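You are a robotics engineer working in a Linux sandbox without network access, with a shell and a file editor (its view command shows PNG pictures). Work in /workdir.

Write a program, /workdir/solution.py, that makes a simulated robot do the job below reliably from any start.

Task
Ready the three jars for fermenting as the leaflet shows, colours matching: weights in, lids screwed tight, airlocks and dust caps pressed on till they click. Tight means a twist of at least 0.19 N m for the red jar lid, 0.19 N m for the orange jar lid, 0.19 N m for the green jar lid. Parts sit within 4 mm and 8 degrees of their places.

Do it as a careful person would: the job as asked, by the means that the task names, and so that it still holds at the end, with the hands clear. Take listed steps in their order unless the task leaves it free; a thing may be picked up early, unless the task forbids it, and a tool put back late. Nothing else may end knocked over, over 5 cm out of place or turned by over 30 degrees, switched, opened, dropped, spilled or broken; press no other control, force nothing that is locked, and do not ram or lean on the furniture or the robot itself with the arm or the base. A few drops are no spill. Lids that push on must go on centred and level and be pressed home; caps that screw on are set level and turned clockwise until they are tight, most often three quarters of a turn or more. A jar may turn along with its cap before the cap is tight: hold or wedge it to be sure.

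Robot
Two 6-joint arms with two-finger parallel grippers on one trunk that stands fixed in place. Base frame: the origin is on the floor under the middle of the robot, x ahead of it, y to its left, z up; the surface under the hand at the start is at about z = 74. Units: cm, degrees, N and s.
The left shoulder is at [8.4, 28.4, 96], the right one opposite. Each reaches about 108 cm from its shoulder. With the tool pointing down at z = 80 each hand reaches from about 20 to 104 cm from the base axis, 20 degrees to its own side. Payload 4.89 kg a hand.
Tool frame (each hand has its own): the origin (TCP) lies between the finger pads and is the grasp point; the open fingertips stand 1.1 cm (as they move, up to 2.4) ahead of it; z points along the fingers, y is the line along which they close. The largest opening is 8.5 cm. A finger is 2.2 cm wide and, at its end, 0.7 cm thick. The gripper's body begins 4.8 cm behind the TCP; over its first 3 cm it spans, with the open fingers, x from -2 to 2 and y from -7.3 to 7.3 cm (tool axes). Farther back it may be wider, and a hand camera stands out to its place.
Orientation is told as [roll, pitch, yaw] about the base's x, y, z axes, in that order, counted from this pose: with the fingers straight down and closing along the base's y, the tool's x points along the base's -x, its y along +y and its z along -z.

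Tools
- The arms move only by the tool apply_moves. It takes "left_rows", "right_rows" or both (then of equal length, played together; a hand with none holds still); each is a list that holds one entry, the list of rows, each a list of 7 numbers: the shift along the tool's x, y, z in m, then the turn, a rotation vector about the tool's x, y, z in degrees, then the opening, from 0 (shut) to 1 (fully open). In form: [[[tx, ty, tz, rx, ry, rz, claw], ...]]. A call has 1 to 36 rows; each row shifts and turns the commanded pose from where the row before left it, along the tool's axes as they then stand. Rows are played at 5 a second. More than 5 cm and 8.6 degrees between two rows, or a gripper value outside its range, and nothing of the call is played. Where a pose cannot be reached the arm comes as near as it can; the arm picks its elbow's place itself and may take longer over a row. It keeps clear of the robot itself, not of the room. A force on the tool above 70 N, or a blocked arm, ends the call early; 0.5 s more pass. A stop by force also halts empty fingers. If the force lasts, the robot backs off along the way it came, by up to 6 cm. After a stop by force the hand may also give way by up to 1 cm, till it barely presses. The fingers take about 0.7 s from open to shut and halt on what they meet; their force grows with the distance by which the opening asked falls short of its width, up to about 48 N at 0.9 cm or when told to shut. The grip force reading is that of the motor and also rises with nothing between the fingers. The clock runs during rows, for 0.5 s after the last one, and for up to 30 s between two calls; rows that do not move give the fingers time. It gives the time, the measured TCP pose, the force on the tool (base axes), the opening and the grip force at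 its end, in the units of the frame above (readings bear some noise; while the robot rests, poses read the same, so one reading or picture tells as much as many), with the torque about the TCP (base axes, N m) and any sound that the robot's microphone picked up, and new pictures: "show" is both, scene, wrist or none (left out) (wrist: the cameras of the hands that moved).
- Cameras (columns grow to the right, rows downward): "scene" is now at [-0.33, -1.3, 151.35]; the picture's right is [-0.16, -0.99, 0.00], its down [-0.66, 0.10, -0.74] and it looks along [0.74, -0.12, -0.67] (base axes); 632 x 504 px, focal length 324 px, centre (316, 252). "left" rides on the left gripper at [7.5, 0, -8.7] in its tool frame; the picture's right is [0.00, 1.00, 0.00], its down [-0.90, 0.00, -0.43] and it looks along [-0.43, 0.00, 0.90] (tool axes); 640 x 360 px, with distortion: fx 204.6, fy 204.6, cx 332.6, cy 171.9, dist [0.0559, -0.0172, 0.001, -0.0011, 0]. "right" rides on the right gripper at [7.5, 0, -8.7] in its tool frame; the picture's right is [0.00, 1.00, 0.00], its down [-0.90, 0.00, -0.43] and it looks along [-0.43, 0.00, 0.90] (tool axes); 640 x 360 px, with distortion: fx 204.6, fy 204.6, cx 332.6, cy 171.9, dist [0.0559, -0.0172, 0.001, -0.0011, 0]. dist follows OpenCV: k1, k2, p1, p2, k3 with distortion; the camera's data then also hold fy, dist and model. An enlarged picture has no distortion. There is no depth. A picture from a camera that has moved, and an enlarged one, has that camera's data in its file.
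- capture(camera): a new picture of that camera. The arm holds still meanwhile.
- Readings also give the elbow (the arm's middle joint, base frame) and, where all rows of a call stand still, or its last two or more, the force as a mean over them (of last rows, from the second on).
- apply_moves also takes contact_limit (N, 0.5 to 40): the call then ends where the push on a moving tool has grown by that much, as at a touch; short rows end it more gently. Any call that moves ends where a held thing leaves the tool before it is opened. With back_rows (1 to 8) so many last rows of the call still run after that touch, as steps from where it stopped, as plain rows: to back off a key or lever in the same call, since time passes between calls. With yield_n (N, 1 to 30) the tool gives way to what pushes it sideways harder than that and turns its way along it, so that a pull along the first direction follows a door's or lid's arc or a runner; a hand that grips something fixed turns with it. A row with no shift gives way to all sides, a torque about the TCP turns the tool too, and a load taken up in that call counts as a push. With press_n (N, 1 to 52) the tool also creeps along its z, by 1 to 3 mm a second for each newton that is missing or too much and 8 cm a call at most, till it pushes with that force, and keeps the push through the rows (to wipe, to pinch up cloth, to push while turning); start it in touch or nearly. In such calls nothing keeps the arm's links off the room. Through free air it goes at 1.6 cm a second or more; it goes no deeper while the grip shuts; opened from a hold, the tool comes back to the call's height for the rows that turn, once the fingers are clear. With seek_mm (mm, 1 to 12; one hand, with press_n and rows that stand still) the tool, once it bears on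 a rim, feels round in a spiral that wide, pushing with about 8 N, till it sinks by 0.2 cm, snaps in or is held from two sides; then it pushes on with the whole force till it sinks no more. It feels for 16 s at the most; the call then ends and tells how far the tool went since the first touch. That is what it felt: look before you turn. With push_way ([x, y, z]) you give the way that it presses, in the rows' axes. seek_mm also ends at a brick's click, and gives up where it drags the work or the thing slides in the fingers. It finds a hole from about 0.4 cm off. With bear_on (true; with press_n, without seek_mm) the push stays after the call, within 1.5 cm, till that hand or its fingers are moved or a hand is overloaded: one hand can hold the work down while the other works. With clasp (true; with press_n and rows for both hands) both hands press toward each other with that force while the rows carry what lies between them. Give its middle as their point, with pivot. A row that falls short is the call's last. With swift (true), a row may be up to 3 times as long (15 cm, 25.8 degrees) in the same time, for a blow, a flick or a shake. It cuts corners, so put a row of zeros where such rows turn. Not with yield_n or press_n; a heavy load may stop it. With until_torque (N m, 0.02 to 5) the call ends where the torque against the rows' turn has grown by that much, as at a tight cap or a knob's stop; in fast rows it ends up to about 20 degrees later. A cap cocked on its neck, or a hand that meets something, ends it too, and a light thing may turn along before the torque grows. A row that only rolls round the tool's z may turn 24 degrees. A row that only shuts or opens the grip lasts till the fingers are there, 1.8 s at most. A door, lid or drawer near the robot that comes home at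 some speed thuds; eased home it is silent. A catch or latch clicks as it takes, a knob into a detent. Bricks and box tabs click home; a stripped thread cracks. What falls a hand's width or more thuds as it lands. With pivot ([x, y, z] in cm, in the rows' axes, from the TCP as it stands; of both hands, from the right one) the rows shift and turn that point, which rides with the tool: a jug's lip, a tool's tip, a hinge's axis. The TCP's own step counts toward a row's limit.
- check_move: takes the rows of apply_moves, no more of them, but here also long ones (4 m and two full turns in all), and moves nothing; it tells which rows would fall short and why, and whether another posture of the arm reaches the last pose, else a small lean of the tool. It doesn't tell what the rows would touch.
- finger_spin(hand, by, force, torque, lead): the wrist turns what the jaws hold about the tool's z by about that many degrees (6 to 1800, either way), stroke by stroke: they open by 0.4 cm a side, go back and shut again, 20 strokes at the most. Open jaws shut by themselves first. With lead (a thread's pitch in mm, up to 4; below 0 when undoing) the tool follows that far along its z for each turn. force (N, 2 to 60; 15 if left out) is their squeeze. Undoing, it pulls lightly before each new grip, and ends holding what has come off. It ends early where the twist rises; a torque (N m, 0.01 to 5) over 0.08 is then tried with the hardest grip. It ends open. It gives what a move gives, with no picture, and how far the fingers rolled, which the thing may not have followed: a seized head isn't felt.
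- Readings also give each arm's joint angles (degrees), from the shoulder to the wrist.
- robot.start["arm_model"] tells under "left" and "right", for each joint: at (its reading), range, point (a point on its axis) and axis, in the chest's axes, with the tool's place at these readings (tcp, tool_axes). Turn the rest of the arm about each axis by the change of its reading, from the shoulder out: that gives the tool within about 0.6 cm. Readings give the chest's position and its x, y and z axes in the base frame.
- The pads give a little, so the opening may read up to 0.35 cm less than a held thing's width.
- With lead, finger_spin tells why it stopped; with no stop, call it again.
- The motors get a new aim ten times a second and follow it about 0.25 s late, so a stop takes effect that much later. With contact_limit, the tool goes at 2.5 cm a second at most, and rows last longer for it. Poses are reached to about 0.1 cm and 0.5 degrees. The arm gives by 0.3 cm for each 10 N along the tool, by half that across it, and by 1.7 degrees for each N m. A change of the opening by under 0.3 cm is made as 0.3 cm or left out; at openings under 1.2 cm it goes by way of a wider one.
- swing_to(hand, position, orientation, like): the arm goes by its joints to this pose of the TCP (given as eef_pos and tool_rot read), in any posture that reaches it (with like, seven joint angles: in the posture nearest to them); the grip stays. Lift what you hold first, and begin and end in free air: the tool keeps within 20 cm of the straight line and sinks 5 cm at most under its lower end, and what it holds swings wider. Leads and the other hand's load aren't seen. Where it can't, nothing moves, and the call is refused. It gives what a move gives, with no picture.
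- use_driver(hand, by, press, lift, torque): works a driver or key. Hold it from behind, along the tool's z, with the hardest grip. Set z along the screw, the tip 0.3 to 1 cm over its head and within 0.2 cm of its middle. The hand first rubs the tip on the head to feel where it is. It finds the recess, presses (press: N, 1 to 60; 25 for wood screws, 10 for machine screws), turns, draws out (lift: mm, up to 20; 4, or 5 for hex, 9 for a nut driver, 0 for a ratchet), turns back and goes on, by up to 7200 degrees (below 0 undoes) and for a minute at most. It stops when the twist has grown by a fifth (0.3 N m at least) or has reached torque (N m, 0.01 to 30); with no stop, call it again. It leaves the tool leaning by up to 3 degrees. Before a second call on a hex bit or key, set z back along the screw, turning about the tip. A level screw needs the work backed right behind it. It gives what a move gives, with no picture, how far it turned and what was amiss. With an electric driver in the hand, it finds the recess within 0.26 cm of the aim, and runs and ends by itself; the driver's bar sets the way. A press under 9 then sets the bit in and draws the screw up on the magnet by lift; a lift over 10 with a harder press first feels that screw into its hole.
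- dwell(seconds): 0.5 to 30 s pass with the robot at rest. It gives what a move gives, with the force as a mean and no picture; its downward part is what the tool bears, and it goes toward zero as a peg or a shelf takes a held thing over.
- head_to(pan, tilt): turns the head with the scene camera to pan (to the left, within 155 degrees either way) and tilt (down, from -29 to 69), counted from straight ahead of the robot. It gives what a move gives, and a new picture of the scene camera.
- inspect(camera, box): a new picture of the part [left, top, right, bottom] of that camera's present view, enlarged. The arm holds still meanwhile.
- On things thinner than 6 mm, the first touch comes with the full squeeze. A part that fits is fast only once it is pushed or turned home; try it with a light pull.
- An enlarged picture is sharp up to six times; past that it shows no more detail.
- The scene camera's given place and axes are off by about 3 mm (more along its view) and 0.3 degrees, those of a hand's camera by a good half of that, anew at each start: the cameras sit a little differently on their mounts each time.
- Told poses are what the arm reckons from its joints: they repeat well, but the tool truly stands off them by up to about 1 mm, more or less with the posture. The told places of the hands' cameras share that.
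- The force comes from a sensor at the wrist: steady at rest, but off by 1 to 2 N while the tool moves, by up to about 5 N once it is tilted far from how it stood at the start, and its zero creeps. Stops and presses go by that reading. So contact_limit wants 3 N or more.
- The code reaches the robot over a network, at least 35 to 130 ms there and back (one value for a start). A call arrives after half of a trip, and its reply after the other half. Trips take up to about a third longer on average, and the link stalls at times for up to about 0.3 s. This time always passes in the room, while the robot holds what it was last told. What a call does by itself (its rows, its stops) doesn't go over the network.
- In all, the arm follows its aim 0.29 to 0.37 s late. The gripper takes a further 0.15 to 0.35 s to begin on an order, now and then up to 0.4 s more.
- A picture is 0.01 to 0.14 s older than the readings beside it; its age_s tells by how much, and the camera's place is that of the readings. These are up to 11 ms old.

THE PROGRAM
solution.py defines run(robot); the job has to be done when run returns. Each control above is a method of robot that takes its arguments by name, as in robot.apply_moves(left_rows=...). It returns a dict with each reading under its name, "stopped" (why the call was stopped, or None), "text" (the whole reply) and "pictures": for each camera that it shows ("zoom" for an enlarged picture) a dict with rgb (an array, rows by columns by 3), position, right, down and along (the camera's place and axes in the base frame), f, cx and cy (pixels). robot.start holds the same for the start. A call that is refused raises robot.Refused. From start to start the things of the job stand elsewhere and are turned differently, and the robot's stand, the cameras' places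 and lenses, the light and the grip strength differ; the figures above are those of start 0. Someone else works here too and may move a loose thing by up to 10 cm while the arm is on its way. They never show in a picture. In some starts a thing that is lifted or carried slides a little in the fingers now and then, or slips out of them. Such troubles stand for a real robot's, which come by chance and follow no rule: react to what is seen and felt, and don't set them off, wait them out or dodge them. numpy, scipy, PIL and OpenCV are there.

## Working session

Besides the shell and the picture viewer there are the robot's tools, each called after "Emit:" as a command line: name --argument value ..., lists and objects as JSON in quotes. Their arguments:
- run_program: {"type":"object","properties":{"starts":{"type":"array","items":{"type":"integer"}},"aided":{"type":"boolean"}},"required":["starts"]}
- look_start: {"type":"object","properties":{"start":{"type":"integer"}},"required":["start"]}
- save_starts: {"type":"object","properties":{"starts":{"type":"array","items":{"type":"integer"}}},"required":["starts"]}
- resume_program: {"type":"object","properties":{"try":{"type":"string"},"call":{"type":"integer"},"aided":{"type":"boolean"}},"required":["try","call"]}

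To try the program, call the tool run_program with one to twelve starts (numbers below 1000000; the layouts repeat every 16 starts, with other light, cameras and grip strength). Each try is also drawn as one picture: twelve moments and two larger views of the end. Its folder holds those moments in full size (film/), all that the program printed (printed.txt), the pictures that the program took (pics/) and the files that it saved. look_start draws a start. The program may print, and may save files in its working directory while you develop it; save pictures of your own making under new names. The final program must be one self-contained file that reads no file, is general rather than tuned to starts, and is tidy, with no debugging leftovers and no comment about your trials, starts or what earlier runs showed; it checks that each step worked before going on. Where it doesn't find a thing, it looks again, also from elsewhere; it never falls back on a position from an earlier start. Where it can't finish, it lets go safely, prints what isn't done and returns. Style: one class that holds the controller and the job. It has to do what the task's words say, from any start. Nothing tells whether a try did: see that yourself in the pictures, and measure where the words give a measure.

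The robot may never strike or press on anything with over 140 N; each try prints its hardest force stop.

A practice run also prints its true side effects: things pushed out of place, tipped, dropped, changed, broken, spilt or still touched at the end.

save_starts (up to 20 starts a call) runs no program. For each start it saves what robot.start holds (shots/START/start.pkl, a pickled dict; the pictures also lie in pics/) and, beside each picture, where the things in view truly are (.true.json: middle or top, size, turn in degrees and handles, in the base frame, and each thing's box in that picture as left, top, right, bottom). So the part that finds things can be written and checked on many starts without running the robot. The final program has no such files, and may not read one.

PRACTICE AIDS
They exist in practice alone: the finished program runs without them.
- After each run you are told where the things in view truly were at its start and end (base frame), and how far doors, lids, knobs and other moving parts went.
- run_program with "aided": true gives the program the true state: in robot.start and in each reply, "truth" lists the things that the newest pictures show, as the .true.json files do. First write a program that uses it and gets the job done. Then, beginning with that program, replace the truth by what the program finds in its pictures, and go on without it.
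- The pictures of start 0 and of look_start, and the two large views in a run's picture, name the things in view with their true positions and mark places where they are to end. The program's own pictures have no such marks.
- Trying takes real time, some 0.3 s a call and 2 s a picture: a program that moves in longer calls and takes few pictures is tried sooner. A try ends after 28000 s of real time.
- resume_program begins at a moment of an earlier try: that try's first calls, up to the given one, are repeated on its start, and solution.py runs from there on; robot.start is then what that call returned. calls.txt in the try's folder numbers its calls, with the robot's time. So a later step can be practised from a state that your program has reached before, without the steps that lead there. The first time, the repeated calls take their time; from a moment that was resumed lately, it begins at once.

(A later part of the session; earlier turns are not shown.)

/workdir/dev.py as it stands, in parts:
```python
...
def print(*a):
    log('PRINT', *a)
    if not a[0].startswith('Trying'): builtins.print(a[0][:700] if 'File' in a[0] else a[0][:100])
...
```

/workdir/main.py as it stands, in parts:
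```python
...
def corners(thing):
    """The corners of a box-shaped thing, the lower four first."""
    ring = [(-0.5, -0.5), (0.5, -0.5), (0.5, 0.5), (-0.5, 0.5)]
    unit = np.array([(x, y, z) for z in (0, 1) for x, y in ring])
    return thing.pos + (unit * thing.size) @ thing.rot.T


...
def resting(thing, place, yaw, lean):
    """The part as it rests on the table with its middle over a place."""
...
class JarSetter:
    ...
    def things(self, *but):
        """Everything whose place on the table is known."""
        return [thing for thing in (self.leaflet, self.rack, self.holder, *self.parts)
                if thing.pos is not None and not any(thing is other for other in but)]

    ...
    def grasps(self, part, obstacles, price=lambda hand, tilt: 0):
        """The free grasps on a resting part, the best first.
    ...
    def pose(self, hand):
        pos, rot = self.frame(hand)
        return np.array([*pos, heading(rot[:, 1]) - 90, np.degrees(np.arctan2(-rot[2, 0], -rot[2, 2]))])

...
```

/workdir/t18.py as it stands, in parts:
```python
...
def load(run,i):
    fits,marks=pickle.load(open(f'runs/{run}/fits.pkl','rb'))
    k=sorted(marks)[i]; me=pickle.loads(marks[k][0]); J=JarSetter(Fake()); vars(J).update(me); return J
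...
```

```bash
cd /workdir && cat src/c_plan.py; cat t18.py
```

```text
    # ---------------------------------------------------------------- planning

    def seated(self, kind, colour):
        """A part as it will sit on the jar of a colour."""
        stack = self.stacks[colour]
        below = [part for part in stack if part.kind != "weight"]
        place = below[-1].pos if below else self.holder.pos + POCKETS[colour] * self.holder.rot[:, 0]
        return Record(kind=kind, name="seat", colour=colour, rot=np.eye(3),
                      pos=np.append(place[:2], TABLE + SHAPES[kind].seat))

    def built_by(self, kind):
        """All that may stand in the holder by the time that a part of this kind is needed."""
        return [self.seated(stage, colour) for stage in STAGES[:STAGES.index(kind) + 1] for colour in COLOURS]

    def open_seats(self, part):
        """The colours of the jars that are ready for a part."""
        return [colour for colour, stack in self.stacks.items()
                if part.colour in (colour, "white") and len(stack) == STAGES.index(part.kind)]

    def jar_for(self, part):
        """The colour of the jar that a part is bound for."""
        return part.colour if part.colour in COLOURS else (*self.open_seats(part), "orange")[0]

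    def loose(self):
        """The parts that are known to lie about."""
        return [part for part in self.parts if part.pos is not None and part.stack is None]

    @staticmethod
    def grasp_poses(part, yaws, tilts, endwise=False):
        """Tool poses that hold a part where it rests, with the fingertips clear of the table."""
        shape, (height, width, depth) = SHAPES[part.kind], grip_on(part)
        poses = np.zeros((len(yaws), 5))
        poses[:, 3], poses[:, 4] = yaws, tilts
        along = frames(poses)[..., 2]
        if endwise:
            return moved(poses, middle(part) + (shape.radius - 0.2 - tip_reach(shape.height)) * along)
        pinch = part.pos + height * part.rot[:, 2]
        lowest = pinch[2] + depth * along[:, 2] - 0.6 * length(along[:, :2])
        poses[:, 2] = np.maximum(TABLE + 0.3 - lowest, 0)
        return moved(poses, pinch + (depth - tip_reach(width)) * along)

    @staticmethod
    def gripped(part, pos, rot):
        """A part's pose in the tool's axes, once the shutting fingers have lined it up."""
        load = in_tool(part, pos, rot)
        centre, axis = middle(load) * (1, 0, 1), load.rot[:, 2]
        load.rot = turn(X, -90 * np.sign(axis[1])) if abs(axis[1]) > 0.8 else turn(Y, 180 + attitude(load))
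        load.pos = centre - load.rot[:, 2] * SHAPES[part.kind].height / 2
        return load

    @staticmethod
    def hover_rise(part):
        """How far over its grasp the open hand waits and looks."""
        pinch = part.pos + grip_on(part)[0] * part.rot[:, 2]
        return max(4.2, (middle(part) + extents(part) - pinch)[2] + 2.5)

    def grasps(self, part, obstacles, price=lambda hand, tilt: 0):
        """The free grasps on a resting part, the best first.

        price gives the cost of going on with a hand at an attitude, or None where that can't be.
        A part on its side may be taken askew, and an airlock even by its ends (a skew of 90).
        """
        lying, rise, found = lean_of(part) % 180, self.hover_rise(part), []
        skews = (0,) if not lying else (0, 10, 25, 90) if part.kind == "airlock" else (0, 10, 25)
        for hand, skew in product(SIDES, skews):
            yaws = heading(part.rot[:, 2]) + np.unique(wrap(np.add.outer((0, 180), (-skew, skew))))
            yaws, tilts = np.transpose(list(product(yaws if lying else YAWS, TILTS)))
            endwise = skew == 90
            poses = self.grasp_poses(part, yaws, tilts, endwise)
            spare, poses[:, 3], _ = arm(hand, moved(poses, rise * UP))
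            axes = part.rot[:, 2] @ frames(poses)
            attitudes = np.rint(np.degrees(np.arctan2(-axes[:, 0], -axes[:, 2])))
            costs = np.array([price(hand, 180 if endwise else tilt) for tilt in attitudes], float)
            costs += min(skew / 6, 12) + np.abs(tilts) / 20
            costs += np.abs(poses[:, 3]) / 150 + 1 / (0.5 + np.abs(spare))
            costs += sum(4 * (length(poses - failed) < 8) for failed in self.failed_grasps)
            keep = np.isfinite(costs) & (spare > 0)
            if not keep.any():
                continue
            poses, costs = poses[keep], costs[keep]
            width = SHAPES[part.kind].height if endwise else grip_on(part)[1]
            span = (width + FINGER * np.sin(np.radians(skew % 90))) / np.cos(np.radians(skew % 90))
            slacks = np.minimum([1.4, 0.9, 0.45], (8.5 - span) / 2)
            column = np.concatenate([moved(poses, height * UP) for height in (0, 2, rise)])
            gaps = np.array([clearance(hand, column, span + 2 * slack, None, obstacles).reshape(3, -1).min(0)
                             for slack in slacks])
            gaps = np.minimum(gaps, clearance(hand, poses, width, None, obstacles))
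            risks = np.where(gaps > 0.15, 2.5 / np.maximum(gaps, 0.15) + 1.5 / slacks[:, None], np.inf)
            found += [Record(hand=hand, pose=pose, endwise=endwise, width=width, cost=cost + risk.min(),
                             opening=span + 2 * slacks[risk.argmin()])
                      for pose, cost, risk in zip(poses, costs, risks.T) if np.isfinite(risk.min())]
        return sorted(found, key=lambda grasp: grasp.cost)

    @staticmethod
    def releases(hand, load, centre, tilt, rise, peek, obstacles):
        """The free ways to bring a load's middle down to a place and let go, the best first.

        Each begins at a pose that is higher by rise, and aside by peek to clear the camera's view.
        """
        poses, width = np.array([(0, 0, 0, yaw, tilt) for yaw in YAWS]), load.width
        poses = moved(poses, centre - frames(poses) @ middle(load))
        looks = moved(poses, rise * UP + peek * turn(UP, YAWS) @ X)
        spare, looks[:, 3], _ = arm(hand, looks)
        if (spare < 0).all():
            return []
        poses[:, 3] = arm(hand, poses)[1]
        column = np.concatenate([poses, moved(poses, rise / 2 * UP), moved(poses, (rise - 1.2) * UP)])
        gaps = clearance(hand, column, min(width + 1.2, 8.5), None, obstacles).reshape(3, -1).min(0)
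        gaps = np.minimum(gaps, clearance(hand, looks, width, load, obstacles) - 0.4)
        found = [Record(pose=pose, look=look, cost=2.5 / gap + 1 / (0.5 + room) + abs(pose[3]) / 150)
                 for pose, look, gap, room in zip(poses, looks, gaps, spare)
                 if gap > 0.4 and abs(pose[3] - look[3]) < 1]
        return sorted(found, key=lambda release: release.cost)

    def mountings(self, hand, load, colour):
        """The ways to mount a held part on the jar of a colour, the best first."""
        shape, tilt = SHAPES[load.kind], attitude(load)
        if abs(load.rot[1, 2]) > 0.8 or not shape.tilts[0] <= tilt <= shape.tilts[2]:
            return []
        obstacles = self.things(self.holder, load.part, *self.stacks[colour])
        return self.releases(hand, load, middle(self.seated(load.kind, colour)), tilt, shape.entry + 2.2,
                             3 if tilt < 20 else 0, obstacles)

    def mounting_price(self, part, colour):
        """A function that gives the cost of mounting a part with a hand at a tilt, or None."""
        @cache
        def price(hand, tilt):
            seated = copy_of(self.seated(part.kind, colour), part=part, width=grip_on(part)[1])
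            pose = self.grasp_poses(seated, [0], [tilt])[0]
            for way in self.mountings(hand, self.gripped(seated, pose[:3], frames(pose)), colour):
                return way.cost + abs(tilt - SHAPES[part.kind].tilts[1]) / 10
            return None
        return price

    def fastening(self, part):
        """A hand and a pose to hold a mounted lid, or to set the fingertips on another part's top."""
        shape, obstacles = SHAPES[part.kind], self.things(self.holder, *self.stacks[part.stack])
        for tilt in (0,) if part.kind == "lid" else (0, 10, -10, 20, -20):
            pose = self.grasp_poses(part, [0], [tilt])[0]
            if part.kind != "lid":
                pose[:3] = part.pos + shape.height * UP - tip_reach(shape.radius) * frames(pose)[:, 2]
            load = copy_of(in_tool(part, pose[:3], frames(pose)), width=grip_on(part)[1])
            ways = [copy_of(way, hand=hand) for hand in SIDES
                    for way in self.releases(hand, load, middle(part), tilt, 3, 0, obstacles)]
            if ways:
                return min(ways, key=lambda way: way.cost + length(way.look - self.pose(way.hand)) / 30)
        raise RuntimeError(f"no hand can get over the {part.name}")

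    def free_spots(self, part, start, goal, lying):
        """Places to put a part down on its way from start to goal, the best first."""
        spots = self.table_spots(8)
        shape = SHAPES[part.kind]
        room = np.min([distance(thing, spots + UP) for thing in self.things(part) + self.kept_clear], 0)
        room -= max(shape.radius, shape.height / 2 if lying else 0)
        costs = (length(spots - start) + length(spots - goal)) / 10 + 12 / np.clip(room, 1, 6)
        costs += np.maximum(self.stretch(spots) - 82, 0) / 3 + 1.5 * ~self.on_table(spots, 13)
        usable = (room > 1.5) & (length((spots - start)[:, :2]) > 3)
        return spots[usable][np.argsort(costs[usable])]

    def stopover(self, part, colour, holds, start):
        """Of the holds (hand, load), the first that can put a part down where it is easy to mount
        from, with the way to do so; failing that, where a hand can at least take it up well."""
        obstacles, coming = self.things(part), self.built_by(part.kind)
        price = self.mounting_price(part, colour)
        spots = self.free_spots(part, start, self.seated(part.kind, colour).pos, setting_down(holds[0][1])[1])
        for onward, limit in ((price, 11), (price, 99), (lambda hand, tilt: 0, 6), (None, 0)):
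            for spot in spots[:250]:
                for number, (hand, load) in enumerate(holds):
                    tilt, lean = setting_down(load)
                    centre = middle(resting(part, spot, 0, lean))
                    ways = self.releases(hand, load, centre, tilt, 4, 0, obstacles)
                    for way in ways[::2] if lean else ways[:1]:
                        put = in_base(load, way.pose[:3], frames(way.pose))
                        if not onward or any(grasp.cost < limit
                                             for grasp in self.grasps(put, obstacles + coming, onward)):
                            return number, way
        return None, None

    def choose_grasp(self, part, colour, aside):
        """The grasp to take a part with: one that can mount it unless it is only to be put aside,
        else one that can bring it to a better place. None if it can't be taken as things stand."""
        obstacles = self.things(part)
        direct = [] if aside else self.grasps(part, obstacles, self.mounting_price(part, colour))
        if direct and direct[0].cost < 14:
            return copy_of(direct[0], direct=True)
        lean = 0 if part.kind == "airlock" else lean_of(part)
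        grasps = self.grasps(part, obstacles, lambda hand, tilt: lean and abs(lean - 45 - abs(tilt)) / 3)
        if direct and all(direct[0].cost < grasp.cost + 12 for grasp in grasps):
            return copy_of(direct[0], direct=True)
        sorts = {}
        for grasp in grasps:
            load = copy_of(self.gripped(part, grasp.pose[:3], frames(grasp.pose)), width=grasp.width)
            if grasp.cost < grasps[0].cost + 3:
                sorts.setdefault((grasp.hand, round(attitude(load))), (grasp, load))
        if not sorts:
            return None
        choice = list(sorts.values())[:3]
        number, way = self.stopover(part, colour, [(grasp.hand, load) for grasp, load in choice], part.pos)
        return way and copy_of(choice[number][0], direct=False, cost=choice[number][0].cost + 12)

    def gets_walled_in(self, part):
        """Whether a loose part will be much harder to take by the time that it is needed."""
        fixed = self.things(*self.loose())
        now, then = (min((grasp.cost for grasp in self.grasps(part, obstacles)), default=99)
                     for obstacles in (fixed, fixed + self.built_by(part.kind)))
        return then > now + 5

    def blockers(self, part):
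        """The fewest loose parts that keep a hand from a part; the hand's room there is kept clear."""
        options = []
        for grasp in self.grasps(part, self.things(*self.loose()))[:60]:
            column = moved(grasp.pose, np.outer((0, 2, self.hover_rise(part)), UP))
            options.append(([other for other in self.loose() if other is not part and clearance(
                grasp.hand, column, grasp.opening, None, [other]).min() < 0.4], grasp.pose))
        if not options:
            return []
        others, pose = min(options, key=lambda option: len(option[0]))
        hand = pose[:3] + gripper_balls(8.5)[:, :3] @ frames(pose).T
        self.kept_clear.append(self.box_round("room", hand, TABLE, TABLE + 5))
        return others

    def headroom(self):
        """How high over the table to travel, so as to pass over any loose thing wherever it is."""
        heights = [surface(part)[:, 2].max() - TABLE for part in self.loose()]
        heights += [SHAPES[part.kind].height for part in self.missing()]
        return max(heights + [HOLDER[2]]) + 1.2

    def route(self, hand, goal, width, load):
        """Poses to pass on a free way to the goal, found on a roadmap that is checked as needed."""
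        ends = np.array([self.pose(hand), goal])
        ends[:, 3] = arm(hand, ends)[1]
        obstacles, base = self.things(), ARM_BASE * (1, -SIDES[hand], 1)
        nodes = [moved(end, rise * UP + pull * (base - end[:3]) * (1, 1, 0)) * (1, 1, 1, 1, keep)
                 for end in ends for rise in (0, 4, 9, 15, 22) for pull in (0, 0.05, 0.15) for keep in (1, 0)]
        nodes += [moved(end, -back * frames(end)[:, 2]) for end in ends for back in (5, 12)]
        spread = self.chance.normal(size=(150, 5)) * (10, 10, 11, 20, 15)
        spread[:, 2] = np.abs(spread[:, 2])
        nodes = np.unique(np.concatenate([nodes, np.linspace(*ends, 150) + spread]).round(3), axis=0)
        at_ends, headroom = clearance(hand, ends, width, load, obstacles), self.headroom()

        def free(poses, margin):
            away = length(poses[:, None, :2] - ends[:, :2])
            needed = np.where(away < 3, np.minimum(at_ends - 0.1, margin), margin).min(1)
            low = np.interp(away.min(1), (2, 3, 5), (0, 4, headroom))
            spare, yaws, _ = arm(hand, poses)
            return ((clearance(hand, poses, width, load, obstacles, low) >= needed)
                    & (np.abs(yaws - poses[:, 3]) < 1)
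                    & ((spare > 0) | (length(poses[:, None] - ends).min(1) < 1.5)))

        for margin in (2.0, 0.8):
            stops = np.concatenate([ends, nodes[free(nodes, margin)]])
            spans = length((stops[:, None] - stops) * (1, 1, 1.3, 0.2, 0.3))
            costs, checked = spans + 3, set()
            for _ in range(600):
                total, previous = dijkstra(costs, indices=0, return_predecessors=True)
                if np.isinf(total[1]):
                    break
                path = [1]
                while path[0] != 0:
                    path.insert(0, previous[path[0]])
                for a, b in set(zip(path, path[1:])) - checked:
                    between = np.linspace(stops[a], stops[b], 3 + int(spans[a, b] / 1.2))[1:-1]
                    if not free(between, margin).all():
                        costs[a, b] = costs[b, a] = np.inf
                        break
                    checked.add((a, b))
                else:
                    return stops[path]
        raise RuntimeError(f"the {hand} arm has no free way")

    def viewpoint(self, target, facing=None):
        """A hand and a free pose from which its camera looks down on a point, or at an upright face."""
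        best = (np.inf, None, None)
        poses = np.array([(0, 0, 0, yaw, tilt) for yaw in YAWS for tilt in TILTS])
        sight = frames(poses) @ CAMERA_SIGHT
        for hand, away in product(SIDES, (22, 28, 36)):
            tried = moved(poses, target - away * sight - frames(poses) @ CAMERA_PLACE)
            wanted = -UP if facing is None else -(UP + facing) / np.sqrt(2)
            costs = 10 * length(sight - wanted) + away / 10 + np.abs(arm(hand, tried)[1]) / 100
            costs[clearance(hand, tried, 8.5, None, self.things(), self.headroom() + 2) < 2.5] = np.inf
            best = min(best, (costs.min(), hand, tried[costs.argmin()]), key=lambda option: option[0])
        if best[1] is None:
            raise RuntimeError("no camera can be brought to look there")
        return best[1:]

    def holder_goal(self):
        """The nearest pose of the holder at which an upright hand reaches all its pockets, and the
        parts that are in the way there."""
        holder, best = self.holder, (np.inf, None, None)
        shifts = np.array([(x, y, 0) for x in np.arange(-20, 6, 0.5) for y in np.arange(-15, 15.5, 0.5)])
        for swing in (0, -6, 6, -12, 12, -19, 19, -26, 26, -45, 45):
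            rot = turn(UP, swing) @ holder.rot
            pockets = holder.pos + shifts[:, None] + np.outer(list(POCKETS.values()), rot[:, 0])
            tried = shifts[(self.stretch(pockets).max(1) < 88.8) & self.on_table(pockets, 9).all(1)]
            costs = length(tried) + abs(swing) / 12 + 4 * (length(tried) > 4.5) + 4 * (abs(swing) > 26)
            blocked = []
            for thing in self.things(holder):
                if thing.kind in SHAPES:
                    points = load_balls(thing)[:, :3]
                else:
                    box = corners(thing)
                    points = np.concatenate([np.linspace(box[i], box[(i + 1) % 4], 20) for i in range(4)])
                points[:, 2] = TABLE + 1
                needed = min(2.2 if thing.kind == "airlock" else 1.2, distance(holder, points).min() - 0.05)
                gaps = [distance(copy_of(holder, rot=turn(UP, t * swing) @ holder.rot),
                                 points - t * tried[:, None]).min(1) for t in (0.33, 0.67, 1)]
                blocked.append((thing, np.min(gaps, 0) < needed))
                costs[blocked[-1][1]] += 3.5 if thing.kind in SHAPES else np.inf
            if len(costs) and costs.min() < best[0]:
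                best = (costs.min(), copy_of(holder, pos=holder.pos + tried[costs.argmin()], rot=rot),
                        [thing for thing, hits in blocked if hits[costs.argmin()]])
        if best[1] is None:
            raise RuntimeError("there is no room for the holder within reach")
        return best[1:]

    def holder_carry(self, goal):
        """A hand and the poses that carry the holder to its goal by the wood between two pockets."""
        holder, best = self.holder, (np.inf, None, None)
        swing = wrap(heading(goal.rot[:, 0]) - heading(holder.rot[:, 0]))
        for hand, web, flip, tilt in product(SIDES, (-4.25, 4.25), (-90, 90), range(-32, 33, 8)):
            poses = np.array([(*(place.pos + web * place.rot[:, 0] + 1.5 * UP),
                               heading(holder.rot[:, 0]) + flip + turned, tilt)
                              for place, turned in ((holder, 0), (goal, swing))])
            along = frames(poses)[..., 2]
            poses = moved(poses, 0.7 * along * (1, 1, 0) - tip_reach(WEB) * along)
            way = np.concatenate([np.linspace(*poses, 6), moved(poses, 4.5 * UP)])
            spare, yaws, _ = arm(hand, way)
            gap = clearance(hand, way, WEB + 2, None, self.things(holder)).min()
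            if gap > 0.5 and np.ptp(yaws) < 90:
                cost = abs(tilt) / 8 + 2 / gap + 1 / (0.5 + spare.min()) + abs(yaws[0]) / 150
                best = min(best, (cost, hand, poses), key=lambda option: option[0])
        return best[1:]
"""python t18.py RUN MARKINDEX part-name : grasp analysis at a snapshot"""
import sys,pickle,main
from main import *
from sim import Fake
np.set_printoptions(precision=1,suppress=True,linewidth=200)
def load(run,i):
    fits,marks=pickle.load(open(f'runs/{run}/fits.pkl','rb'))
    k=sorted(marks)[i]; me=pickle.loads(marks[k][0]); J=JarSetter(Fake()); vars(J).update(me); return J
if __name__=='__main__':
    J=load(sys.argv[1],int(sys.argv[2])); p=[p for p in J.parts if p.name==sys.argv[3]][0]
    print('part',middle(p),heading(p.rot[:,2]),'leaf',corners(J.leaflet)[:4,:2].tolist(),'holder',J.holder.pos,[len(s) for s in J.stacks.values()])
    for step in (15,5):
        main.TILTS=np.arange(-60.,61,step)
        for name,obs in (('all',J.things(p)),('noleaf',J.things(p,J.leaflet)),('nojars',J.things(p,*sum(J.stacks.values(),[]))),('none',[])):
            g=J.grasps(p,obs); print(step,name,len(g),[(x.hand[0],x.pose[3:],round(x.cost,1),round(x.opening,1)) for x in g[:3]])
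```

```bash
cd /workdir && cat src/d_move.py; python t18.py 032_start128 -1 "red jar"
```

```text
    # ---------------------------------------------------------------- moving

    def frame(self, hand):
        """The measured place and axes of a tool."""
        rot = Rotation.from_euler("xyz", self.state[hand + "_tool_rot"], degrees=True).as_matrix()
        return np.array(self.state[hand + "_eef_pos"], float), rot @ DOWNWARD

    def pose(self, hand):
        pos, rot = self.frame(hand)
        return np.array([*pos, heading(rot[:, 1]) - 90, np.degrees(np.arctan2(-rot[2, 0], -rot[2, 2]))])

    def width(self, hand):
        return self.state[hand + "_width"]

    def held(self):
        """The held part, in the base frame."""
        return in_base(self.load, *self.frame(self.load.hand))

    def play(self, hand, rows, **options):
        """Plays rows of shifts and turns; gives why they were stopped, if they were."""
        rows = [[*map(float, row), self.opening[hand] / 8.5] for row in rows]
        for first in range(0, len(rows), 36):
            reply = self.robot.apply_moves(**{hand + "_rows": [rows[first:first + 36]]}, **options)
            self.state.update(reply)
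            self.clicked |= bool(re.search(r"heard:.*(snap|click)", reply["text"]))
            if reply["stopped"]:
                return reply["stopped"]
        return None

    def follow(self, hand, poses, **options):
        """Moves through the poses, a row each; gives why it was stopped, if it was."""
        pos, rot = self.frame(hand)
        rows = []
        for pose, axes in zip(poses, frames(np.array(poses))):
            rows.append([*(pose[:3] - pos) @ rot / 100,
                         *Rotation.from_matrix(rot.T @ axes).as_rotvec(degrees=True)])
            pos, rot = pose[:3], axes
        stopped = self.play(hand, rows, **options)
        if self.load and ("left the tool" in (stopped or "") or self.width(hand) < self.load.width - 0.6):
            self.play(hand, np.zeros((5, 6)))
            if self.width(hand) < 0.7:
                part, self.load = self.load.part, None
                part.last_seen, part.tumbled = self.frame(hand)[0], True
                raise RuntimeError(f"the {part.name} slipped out of the fingers")
        return stopped

    def glide(self, hand, goal, step=1.5, **options):
        """Moves straight to a pose close by; gives why it was stopped, if it was."""
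        start = self.pose(hand)
        start[3] = goal[3] + wrap(start[3] - goal[3])
        count = int(max(length(goal[:3] - start[:3]) / step, length(goal[3:] - start[3:]) / 6)) + 1
        return self.follow(hand, np.linspace(start, goal, count + 1)[1:], **options)

    def rise(self, hand, height):
        """Goes straight up, as far as asked or as the arm reaches."""
        poses = moved(np.tile(self.pose(hand), (8, 1)), np.linspace(height, 0, 8)[:, None] * UP)
        self.glide(hand, poses[np.argmax(arm(hand, poses)[0] > -0.3)], 1.2)

    def grip(self, hand, opening):
        self.opening[hand] = float(min(opening, 8.5))
        self.play(hand, np.zeros((4, 6)))

    def travel(self, hand, goal, opening=None):
        """Moves to a pose on a free way, with the other arm out of it."""
        other = next(name for name in SIDES if name != hand)
        if goal is not PARKED[hand]:
            self.park(other)
        if opening is not None:
            self.opening[hand] = float(opening)
        for _ in range(3):
            path = self.route(hand, goal, max(self.width(hand), self.opening[hand]), self.load)
            poses = []
            for start, end in zip(path, path[1:]):
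                count = max(length(end[:3] - start[:3]) / 4, length(end[3:] - start[3:]) / 8)
                steps = np.cumsum([0.3, 0.6, *np.ones(max(0, int(count - 0.9))), 0.6, 0.3, 0.1])
                poses += [start + (end - start) * step / steps[-1] for step in steps]
            if self.follow(hand, poses):
                break
            pos, rot = self.frame(hand)
            if length(pos - goal[:3]) < 0.7 and np.abs(rot - frames(goal)).max() < 0.04:
                return
        raise RuntimeError(f"the {hand} arm didn't get where it should")

    def park(self, hand):
        """Takes an empty hand off the table and out of the scene camera's view."""
        if length(self.frame(hand)[0] - PARKED[hand][:3]) > 3:
            self.travel(hand, PARKED[hand])

    def roll_room(self, hand):
        """How far the last joint can still turn the tool clockwise."""
        return 168 - SIDES[hand] * self.state[hand + "_joint angles"][6]

    def roll(self, hand, degrees, step, **options):
        """Turns the upright tool clockwise; tells whether a rising torque stopped it."""
        count = int(abs(degrees) / step) + 1
        stopped = self.play(hand, [[0, 0, 0, 0, 0, degrees / count]] * count, **options)
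        return "torque" in (stopped or "")

    def press(self, hand, force, rows):
        """Presses straight down with a force for some rows."""
        down = -self.frame(hand)[1][2]
        return self.play(hand, np.zeros((rows, 6)), press_n=force, push_way=down.tolist())
part [109.8   9.   79.2] 0.0 leaf [[107.32272185389336, -45.620031069567005], [123.26762951148766, -44.29343438796475], [119.5450419092288, 0.4498673166894669], [103.6001342516345, -0.8767293649127907]] holder [ 80.1 -11.6  74. ] [0, 1, 1]
15 all 0 []
15 noleaf 0 []
15 nojars 0 []
15 none 0 []
5 all 0 []
5 noleaf 0 []
5 nojars 0 []
5 none 0 []
```

```bash
cd /workdir && cat src/e_job.py
```

```text
    # ---------------------------------------------------------------- keeping track of the table

    def missing(self):
        return [part for part in self.parts
                if part.pos is None and not (self.load and self.load.part is part)]

    def scan(self, view):
        """Looks in a picture for every part whose place isn't known."""
        for part in self.missing():
            if not self.search(view, part) and view.camera in SIDES:
                any(self.find_seated(view, part, colour) for colour in self.open_seats(part))

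    def look_down(self, target, facing=None):
        """Brings a hand's camera over a point and takes a wide picture round it."""
        hand, pose = self.viewpoint(target, facing)
        self.travel(hand, pose, 8.5)
        return self.look(hand, target[None], 15)

    def survey(self):
        """Checks with the scene camera where the loose things are."""
        for hand in SIDES:
            self.park(hand)
        view = self.panorama()
        for thing in (self.holder, self.rack):
            if thing.pos is None or self.share_of(view, thing, "table") > 0.15:
                self.search(view, thing)
        for part in self.loose():
            if self.share_of(view, part, "table") > 0.3 and not self.refind(view, part):
                part.last_seen, part.pos = part.pos, None
        self.scan(view)
        return view

    def hunt(self, everywhere):
        """Looks with the hand cameras for the missing parts: where they were last, behind the tall
        things, and if need be all over the table."""
        places = [part.last_seen for part in self.missing() if part.last_seen is not None]
        places += [lift(self.scene, project(self.scene, middle(thing)), TABLE)
                   for thing in self.things() if thing.kind in ("jar", "holder", "rack")]
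        if everywhere:
            places += list(self.chance.permutation(self.table_spots(7)))
        visited = []
        for place in places:
            place = np.append(place[:2], TABLE)
            if self.missing() and all(length(place - other) > 11 for other in visited):
                visited.append(place)
                with suppress(RuntimeError):
                    self.scan(self.look_down(place))

    def look_over(self, part):
        """Sees from close by how a part has come to rest; one on its edge, from the side."""
        on_edge = part.kind in ("lid", "cap") and lean_of(part) == 90
        view = self.look_down(middle(part), part.rot[:, 2] * -np.sign(part.rot[0, 2]) if on_edge else None)
        part.last_seen, part.pos = part.pos, None
        self.scan(view)

    def recover(self):
        """Finds the parts again that have gone missing."""
        tumbled = [part for part in self.missing() if part.tumbled]
        self.survey()
        for part in tumbled:
            if part.pos is not None:
                self.look_over(part)
        self.hunt(everywhere=False)

    def seek(self, kind):
        """Looks all over the table, and in every posture, for the missing parts of a kind."""
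        for part in self.missing():
            part.tumbled = True
        for _ in range(3):
            self.recover()
            self.hunt(everywhere=True)
            if all(part.kind != kind for part in self.missing()):
                return
        raise LookupError(f"one {kind} is nowhere to be seen")

    def get_bearings(self):
        """Finds the table, the holder with its labels, and the parts."""
        for hand in SIDES:
            if self.width(hand) < 8.4:
                self.grip(hand, 8.5)
            self.calibrate(hand)
            self.glide(hand, PARKED[hand], 4)
        for pan, tilt in ((-5, 40), (20, 45), (-30, 45)):
            picture = self.robot.head_to(pan=pan, tilt=tilt)["pictures"]["scene"]
            self.scene = self.develop(self.view_of(picture, "scene"))
            self.find_table(self.scene)
            view = self.survey()
            if self.holder.pos is not None:
                break
        else:
            raise RuntimeError("the jar holder isn't to be seen")
        votes, coarse = self.label_votes(view), self.holder.pos
        across = self.holder.rot[:, 1] * -np.sign(self.holder.rot[0, 1])
        for facing in (None, across, -across):
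            view = self.look_down(self.holder.pos, facing)
            if self.refind(view, self.holder) or self.search(view, self.holder):
                votes += self.label_votes(view)
                if abs(votes) > 0.25:
                    break
        if votes < 0:
            self.holder.rot = turn(UP, 180) @ self.holder.rot
        if length(self.holder.pos - coarse) < 2.5:
            self.camera_error["scene"] = self.holder.pos - coarse
            for thing in self.things(self.holder) + [self.table]:
                thing.pos = thing.pos + self.camera_error["scene"]
        self.scan(view)
        self.hunt(everywhere=False)

    def watch(self, hand, part, margin):
        """Finds a loose part with a hand's camera, again and again till it lies still."""
        for _ in range(12):
            before = middle(part)
            view = self.look(hand, surface(part), margin)
            if not self.refind(view, part):
                view = self.look(hand, surface(part), 16)
                if not self.search(view, part):
                    part.last_seen, part.pos = part.pos, None
                    raise RuntimeError(f"the {part.name} is no longer where it was")
            if length(middle(part) - before) < (0.5 if lean_of(part) % 180 else 1.5):
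                break
            self.robot.dwell(seconds=1.5)
        return view

    # ---------------------------------------------------------------- taking up and putting down

    def take(self, part, grasp):
        """Takes a part up, looking at it from above and again between the open fingers."""
        hand, rise, lean = grasp.hand, self.hover_rise(part), lean_of(part)
        planned, axis = grasp.pose, heading(part.rot[:, 2])

        def aim():
            swing = wrap(heading(part.rot[:, 2]) - axis) if lean % 180 else 0
            pose = self.grasp_poses(part, [planned[3] + swing], [planned[4]], grasp.endwise)[0]
            column = np.array([moved(pose, height * UP) for height in (0, rise / 2, rise - 1)])
            if (lean_of(part) != lean or abs(swing) > 15 or length(pose[:2] - self.frame(hand)[0][:2]) > 1.8
                    or clearance(hand, column, grasp.opening, None, self.things(part)).min() < 0.1):
                raise RuntimeError(f"the {part.name} doesn't lie as the grasp was planned")
            return pose

        self.travel(hand, moved(planned, rise * UP), grasp.opening)
        view = self.watch(hand, part, 4)
        for other in self.things(part, self.leaflet):
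            if getattr(other, "stack", None) is None and distance(other, middle(part)) < 6:
                if self.showing(view, other).mean() > 0.4:
                    self.refind(view, other)
        self.glide(hand, moved(aim(), (rise - 1) * UP))
        try:
            if self.glide(hand, aim(), 0.45, contact_limit=5) and length((aim() - self.pose(hand))[:3]) > 0.3:
                raise RuntimeError(f"the fingers met something beside the {part.name}")
            self.watch(hand, part, 1.5)
            pose, (pos, rot) = aim(), self.frame(hand)
            if length(pose[:2] - pos[:2]) > 0.08:
                self.glide(hand, pose, 0.45, contact_limit=5)
            self.grip(hand, 0)
            if abs(self.width(hand) - grasp.width) > 0.45:
                self.grip(hand, grasp.opening)
                raise RuntimeError(f"the fingers didn't shut on the {part.name} as they should")
            self.load = copy_of(self.gripped(part, *self.frame(hand)), hand=hand, part=part,
                                width=self.width(hand), pinch=grip_on(part)[0], early=0)
            part.pos, part.tumbled = None, False
        except RuntimeError:
            self.failed_grasps.append(planned)
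            raise
        finally:
            self.rise(hand, rise)

    def check_load(self, view):
        """Sees how the held part sits in the fingers; tells whether it has slid."""
        held, (pos, rot) = self.held(), self.frame(self.load.hand)
        pinch = held.pos + held.pinch * held.rot[:, 2]
        fitted, support = self.fit(view, held, rot.T * [[0.07], [0.04], [0.07]], pivot=pinch)
        for spread, swing in ((0.3, 4), (0.6, 12)):
            shifts = rot.T * [[spread], [0.04], [spread]]
            other, merit = self.fit(view, held, shifts, [swing * rot[:, 1]], pinch)
            if merit > support + 0.1:
                fitted, support = other, merit
        for slide in (-1.2, 1.2, -2.2, -3.2) if support < 0.65 else ():
            guess = copy_of(held, pos=held.pos + slide * held.rot[:, 2])
            if distance(guess, pinch) < 0.5:
                other, merit = self.fit(view, guess, rot.T * [[0.4], [0.04], [0.4]], [6 * rot[:, 1]], pinch)
                if merit > max(support + 0.1, 0.7):
                    fitted, support = other, merit
        if support > 0.5:
            self.load = in_tool(fitted, pos, rot)
        return length(surface(self.held()) - surface(held)).max() > 0.4

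    def let_go(self, slack, rise):
        """Opens the fingers, by more if they haven't come off the part, and lifts the hand."""
        hand, width, self.load = self.load.hand, self.load.width, None
        for more in (0, 0.1, 0.13, 0.16, 0.5):
            self.grip(hand, width + slack + more)
            if self.width(hand) > width + slack / 2:
                break
        self.rise(hand, rise)

    def put_aside(self, colour):
        """Puts the held part down at a free place, from where it can go on to its jar."""
        hand, part = self.load.hand, self.load.part
        for _ in range(4):
            _, way = self.stopover(part, colour, [(hand, self.load)], self.held().pos)
            if not way:
                raise RuntimeError(f"there is no room to put the {part.name} down")
            _, lean = setting_down(self.load)
            put = in_base(self.load, way.pose[:3], frames(way.pose))
            self.travel(hand, way.look)
            if not self.check_load(self.look(hand, surface(self.held()))):
                break
        self.glide(hand, moved(way.pose, 0.8 * UP), 0.5, contact_limit=4)
        landed = self.glide(hand, moved(way.pose, -1.8 * UP), 0.12, contact_limit=3)
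        early = self.frame(hand)[0][2] - way.pose[2]
        if not landed or early > 0.8 and abs(early - self.load.early) > 0.3:
            self.load.early = early  # landing as early elsewhere means that it hangs lower in the fingers
            self.kept_clear.append(put)
            self.rise(hand, 3)
            raise RuntimeError(f"the {part.name} didn't land on the bare table")
        self.place(part, resting(part, middle(self.held()), heading(put.rot[:, 2]), lean))
        part.tumbled = part.kind != "airlock" and (lean > 0 or self.load.tumbled)
        self.let_go(1.2, self.hover_rise(part))
        if part.tumbled:
            self.look_over(part)

    # ---------------------------------------------------------------- mounting

    def find_seat(self, view, colour):
        """Refines the place of what the next part goes into or onto."""
        below = [self.holder] + [part for part in self.stacks[colour] if part.kind != "weight"]
        fitted, support = self.fit_resting(view, below[-1], 0.25)
        if support > 0.55:
            self.place(below[-1], fitted)
        return support > 0.55

    def line_up(self, colour):
        """Brings the held part over its seat and sees both; gives the tool's yaw there, or None if
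        the part can't be mounted as it is held."""
        hand, kind = self.load.hand, self.load.kind
        for attempt in range(4):
            ways = self.mountings(hand, self.load, colour)
            if not ways:
                return None
            seat = self.seated(kind, colour)
            self.travel(hand, ways[0].look)
            view = self.look(hand, surface(self.held(), seat), 3 if kind == "jar" else 1.8)
            slid = self.check_load(view)
            if not self.find_seat(view, colour):
                view = self.look(hand, surface(self.holder), 8)
                if not self.refind(view, self.holder):
                    self.search(view, self.holder)
            elif not slid:
                return ways[0].pose[3]
        raise RuntimeError(f"the seat of the {self.load.name} isn't to be seen clearly")

    def insert(self, colour, yaw, asides):
        """Lowers the held part into its seat, trying a little aside if it lands on the rim."""
        hand, shape = self.load.hand, SHAPES[self.load.kind]
        seat = self.seated(self.load.kind, colour).pos
        pose = np.array([0, 0, 0, yaw, attitude(self.load)])
        pose = moved(pose, seat - frames(pose) @ self.load.pos)
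        for aside in asides:
            self.glide(hand, moved(pose, aside + (shape.entry + 0.7) * UP), 1)
            error = (seat + aside - self.held().pos) * (1, 1, 0)
            down = np.arange(0, shape.entry + 1.3, 0.2)[:, None] * UP
            self.follow(hand, moved(self.pose(hand), error - down), contact_limit=3.5)
            if self.load.kind == "airlock":
                self.press(hand, 12, 4)
            if self.held().pos[2] < seat[2] + min(shape.entry - 0.42, 0.8):
                return True
            self.rise(hand, 1.2)
        self.rise(hand, 1.5)
        return False

    def press_home(self, hand, forces):
        """Presses down ever harder till it clicks, unless the fingers slide."""
        start = self.frame(hand)[0][2]
        for force in forces:
            if not self.clicked and self.frame(hand)[0][2] > start - 0.5:
                self.press(hand, force, 4)
        self.press(hand, 3, 3)

    def mount(self, colour):
        """Mounts the held part on the jar of a colour; tells whether it can be, as it is held."""
        hand, part, seat = self.load.hand, self.load.part, self.seated(self.load.kind, colour)
        self.clicked = False
        for asides in ([0 * X], [0 * X, *circle(0, 0.17, 4)[0]], circle(0, 0.3, 6)[0]):
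            yaw = self.line_up(colour)
            if yaw is None:
                return False
            if self.insert(colour, yaw, asides):
                break
        else:
            raise RuntimeError(f"the {part.name} doesn't go into its seat")
        if part.kind in PUSH_FITS:
            self.press_home(hand, (17, 22, 27))
        slack = 0.24 if part.kind == "weight" else 1.4  # wider fingers would jam in the jar's mouth
        self.let_go(slack, self.hover_rise(seat))
        part.fast = self.clicked if part.kind in PUSH_FITS else part.kind != "lid"
        self.confirm(hand, part, colour)
        return True

    def confirm(self, hand, part, colour):
        """Makes sure by a look that a part sits on its jar."""
        if part.stack:
            self.stacks[colour].pop()
        seat = self.seated(part.kind, colour)
        part.pos, part.stack, part.last_seen = None, None, seat.pos
        if not self.find_seated(self.look(hand, surface(seat)), part, colour):
            part.tumbled = True
            raise RuntimeError(f"the {part.name} doesn't sit in its place")

    def bears(self, hand, torque, idle, angle, force):
        """Turns a lid on slowly; tells whether the twist rose by a torque over its idle reading."""
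        torque += max(idle - self.state[hand + "_moment"][2], 0)
        return self.roll(hand, min(self.roll_room(hand), angle), 2, press_n=force, until_torque=torque)

    def screw_down(self, hand, lid):
        """Screws a lid tight, wedging its jar in the pocket by pressing on it."""
        wide = self.opening[hand]
        for stroke in range(5):
            self.roll(hand, self.roll_room(hand) - 334, 23)
            self.glide(hand, self.grasp_poses(lid, [self.pose(hand)[3]], [0])[0], 0.45, contact_limit=5)
            idle = self.state[hand + "_moment"][2]
            self.grip(hand, 0)
            holds = abs(self.width(hand) - grip_on(lid)[1]) < 0.25
            stiff = holds and self.roll(hand, 295, 16, press_n=12, until_torque=0.12)
            if stiff and stroke == 0:  # too soon: the lid may sit cocked on the neck
                self.roll(hand, self.roll_room(hand) - 334, 16, press_n=12)
            elif stiff or holds and stroke > 1:
                lid.fast = all(self.bears(hand, TIGHT, idle, angle, 22 + 2 * stroke) for angle in (36, 16))
                self.bears(hand, SNUG, idle, 10, 27)
            self.grip(hand, wide)
            if lid.fast or not holds:
                break

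    def fasten(self, part):
        """Screws a mounted lid tight, or presses on an airlock's or cap's top till it clicks."""
        way, self.clicked = self.fastening(part), False
        if part.kind == "lid":
            self.travel(way.hand, way.look, grip_on(part)[1] + 1.4)
            self.screw_down(way.hand, part)
        else:
            self.travel(way.hand, way.look, 1.4 * SHAPES[part.kind].radius)
            if self.glide(way.hand, moved(way.pose, -0.6 * UP), 0.25, contact_limit=4):
                self.press_home(way.hand, (30, 40, 52, 52))
                part.pushes += 1
        self.rise(way.hand, 3.5)
        part.fast |= self.clicked and part.kind in PUSH_FITS
        self.confirm(way.hand, part, part.stack)
        if not part.fast and part.pushes > 2:
            print(f"No click was heard from the {part.name}, but it sits in its place and goes no deeper.")
            part.fast = True
        if not part.fast:
            raise RuntimeError(f"the {part.name} isn't fast yet")

    # ---------------------------------------------------------------- the job

    def shift(self, part):
        """Moves a loose part to a free place, or else a neighbour that keeps the hands from it."""
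        queue = [part]
        for thing in queue:
            grasp = self.choose_grasp(thing, self.jar_for(thing), aside=True)
            if grasp:
                thing.mishaps += 1
                self.take(thing, grasp)
                return self.put_aside(self.jar_for(thing))
            queue += [other for other in self.blockers(thing) if all(other is not q for q in queue)]
        raise RuntimeError(f"no hand can get at the {part.name}")

    def fetch_holder(self):
        """One step toward having the holder where an upright hand reaches all its pockets."""
        goal, blockers = self.holder_goal()
        self.kept_clear = [goal]
        if blockers:
            return self.shift(blockers[0])
        hand, poses = self.holder_carry(goal)
        if hand is None:
            nearest = min(self.loose(), key=lambda part: part.mishaps + distance(self.holder, part.pos))
            return self.shift(nearest)
        self.travel(hand, moved(poses[0], 4.5 * UP), WEB + 2)
        before = self.holder.pos
        view = self.look(hand, surface(self.holder))
        if not self.refind(view, self.holder) or length(self.holder.pos - before) > 0.6:
            self.search(view, self.holder)
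            raise RuntimeError("the holder has moved")
        poses = moved(poses, self.holder.pos - before)
        if not self.glide(hand, poses[0], 0.45, contact_limit=5):
            self.grip(hand, 0)
            if abs(self.width(hand) - WEB) < 0.6:
                self.rise(hand, 0.6)
                self.glide(hand, moved(poses[1], 0.6 * UP), 0.5, contact_limit=8)
                self.glide(hand, moved(self.pose(hand), -UP), 0.12, contact_limit=4)
                self.place(self.holder, goal)
            self.grip(hand, WEB + 1.2)
        self.rise(hand, 4.5)
        view = self.look(hand, surface(self.holder))
        return self.refind(view, self.holder) or self.search(view, self.holder)

    def holder_in_reach(self):
        return all(self.stretch(self.seated("jar", colour).pos) < 89.4 for colour in COLOURS)

    def advance(self, kind):
        """One step toward having a part of this kind on every jar."""
        for part in self.parts:
            if part.stack and not part.fast:
                return self.fasten(part)
        options = [(grasp.cost + 3 * part.mishaps, part, colour, grasp)
                   for part in self.loose() if part.kind == kind for colour in self.open_seats(part)
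                   for grasp in [self.choose_grasp(part, colour, aside=False) or Record(cost=np.inf)]]
        if not options:
            return self.seek(kind)
        cost, part, colour, grasp = min(options, key=lambda option: option[0])
        if np.isinf(cost):
            self.look_over(part)
            return part.pos is not None and self.shift(part)
        for other in self.loose() if grasp.direct and kind != "weight" else []:
            if other is not part and distance(self.holder, other.pos) < 25 and self.gets_walled_in(other):
                return self.shift(other)
        part.mishaps += 1
        self.take(part, grasp)
        part.mishaps -= 1
        if not (grasp.direct and self.mount(colour)):
            self.put_aside(colour)

    def persist(self, step, finished):
        """Repeats a step till its aim is reached, looking round afresh after each mishap."""
        mishaps, unsure = 0, False
        for _ in range(40):
            if finished():
                return
            try:
                if self.load:
                    self.put_aside(self.jar_for(self.load))
                if unsure:
                    self.recover()
                missing = len(self.missing())
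                if not finished():
                    step()
                unsure = len(self.missing()) > missing
            except (RuntimeError, self.robot.Refused) as mishap:
                mishaps, unsure = mishaps + 1, True
                if mishaps > 12:
                    raise
                print(f"Trying again: {mishap}.")
        raise RuntimeError("the work makes no headway")

    def undone(self, *kinds):
        return [part.name for part in self.parts if part.kind in kinds and not (part.stack and part.fast)]

    def withdraw(self):
        """Sets down what is still held and takes both hands away."""
        if self.load:
            with suppress(RuntimeError, self.robot.Refused):
                self.put_aside(self.jar_for(self.load))
        if self.load:
            with suppress(RuntimeError, self.robot.Refused):
                hand, drop = self.load.hand, self.held().pos[2] - TABLE + 1
                self.glide(hand, moved(self.pose(hand), -drop * UP), 0.4, contact_limit=4)
                self.let_go(1.2, 6)
        for hand in SIDES:
            with suppress(RuntimeError, self.robot.Refused):
                self.park(hand)

    def run(self):
        try:
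            self.get_bearings()
            self.persist(self.fetch_holder, self.holder_in_reach)
            for kind in STAGES:
                self.kept_clear = []
                self.persist(lambda: self.advance(kind), lambda: not self.undone(kind))
        except (RuntimeError, LookupError, self.robot.Refused) as trouble:
            print(f"Giving up: {trouble}. Not done: {', '.join(self.undone(*STAGES))}.")
        self.withdraw()


def run(robot):
    JarSetter(robot).run()
```

```bash
cd /workdir && cat > t25.py <<'EOF'
import sys,main
from t18 import *
J=load('032_start128',-1); p=[p for p in J.parts if p.name=='red jar'][0]
for lim in (60,75,90):
    main.TILTS=np.arange(-float(lim),lim+1,15)
    for name,obs in (('all',J.things(p)),('none',[])):
        g=J.grasps(p,obs); print(lim,name,len(g),[(x.hand[0],x.pose[3:],round(x.cost,1),round(x.opening,1)) for x in g[:4]])
    # reach map
    for y in (-10,0,10,20,30):
        best=None
        for x in np.arange(95,125,0.5):
            q=resting(p,np.array([x,y,0]),0,0)
            if J.grasps(q,[]): best=x
        print('   y',y,'max x',best)
print(corners(J.table)[:4])
EOF
python t25.py
```

```text
60 all 0 []
60 none 0 []
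   y -10 max x 109.5
   y 0 max x 105.5
   y 10 max x 109.5
   y 20 max x 112.0
   y 30 max x 113.5
75 all 0 []
75 none 0 []
   y -10 max x 109.5
   y 0 max x 105.5
   y 10 max x 109.5
   y 20 max x 112.0
   y 30 max x 113.5
90 all 0 []
90 none 0 []
   y -10 max x 109.5
   y 0 max x 105.5
   y 10 max x 109.5
   y 20 max x 112.0
   y 30 max x 113.5
[[132.  -79.5  71. ]
 [132.8  49.5  71. ]
 [ 59.4  50.   71. ]
 [ 58.6 -79.1  71. ]]
```

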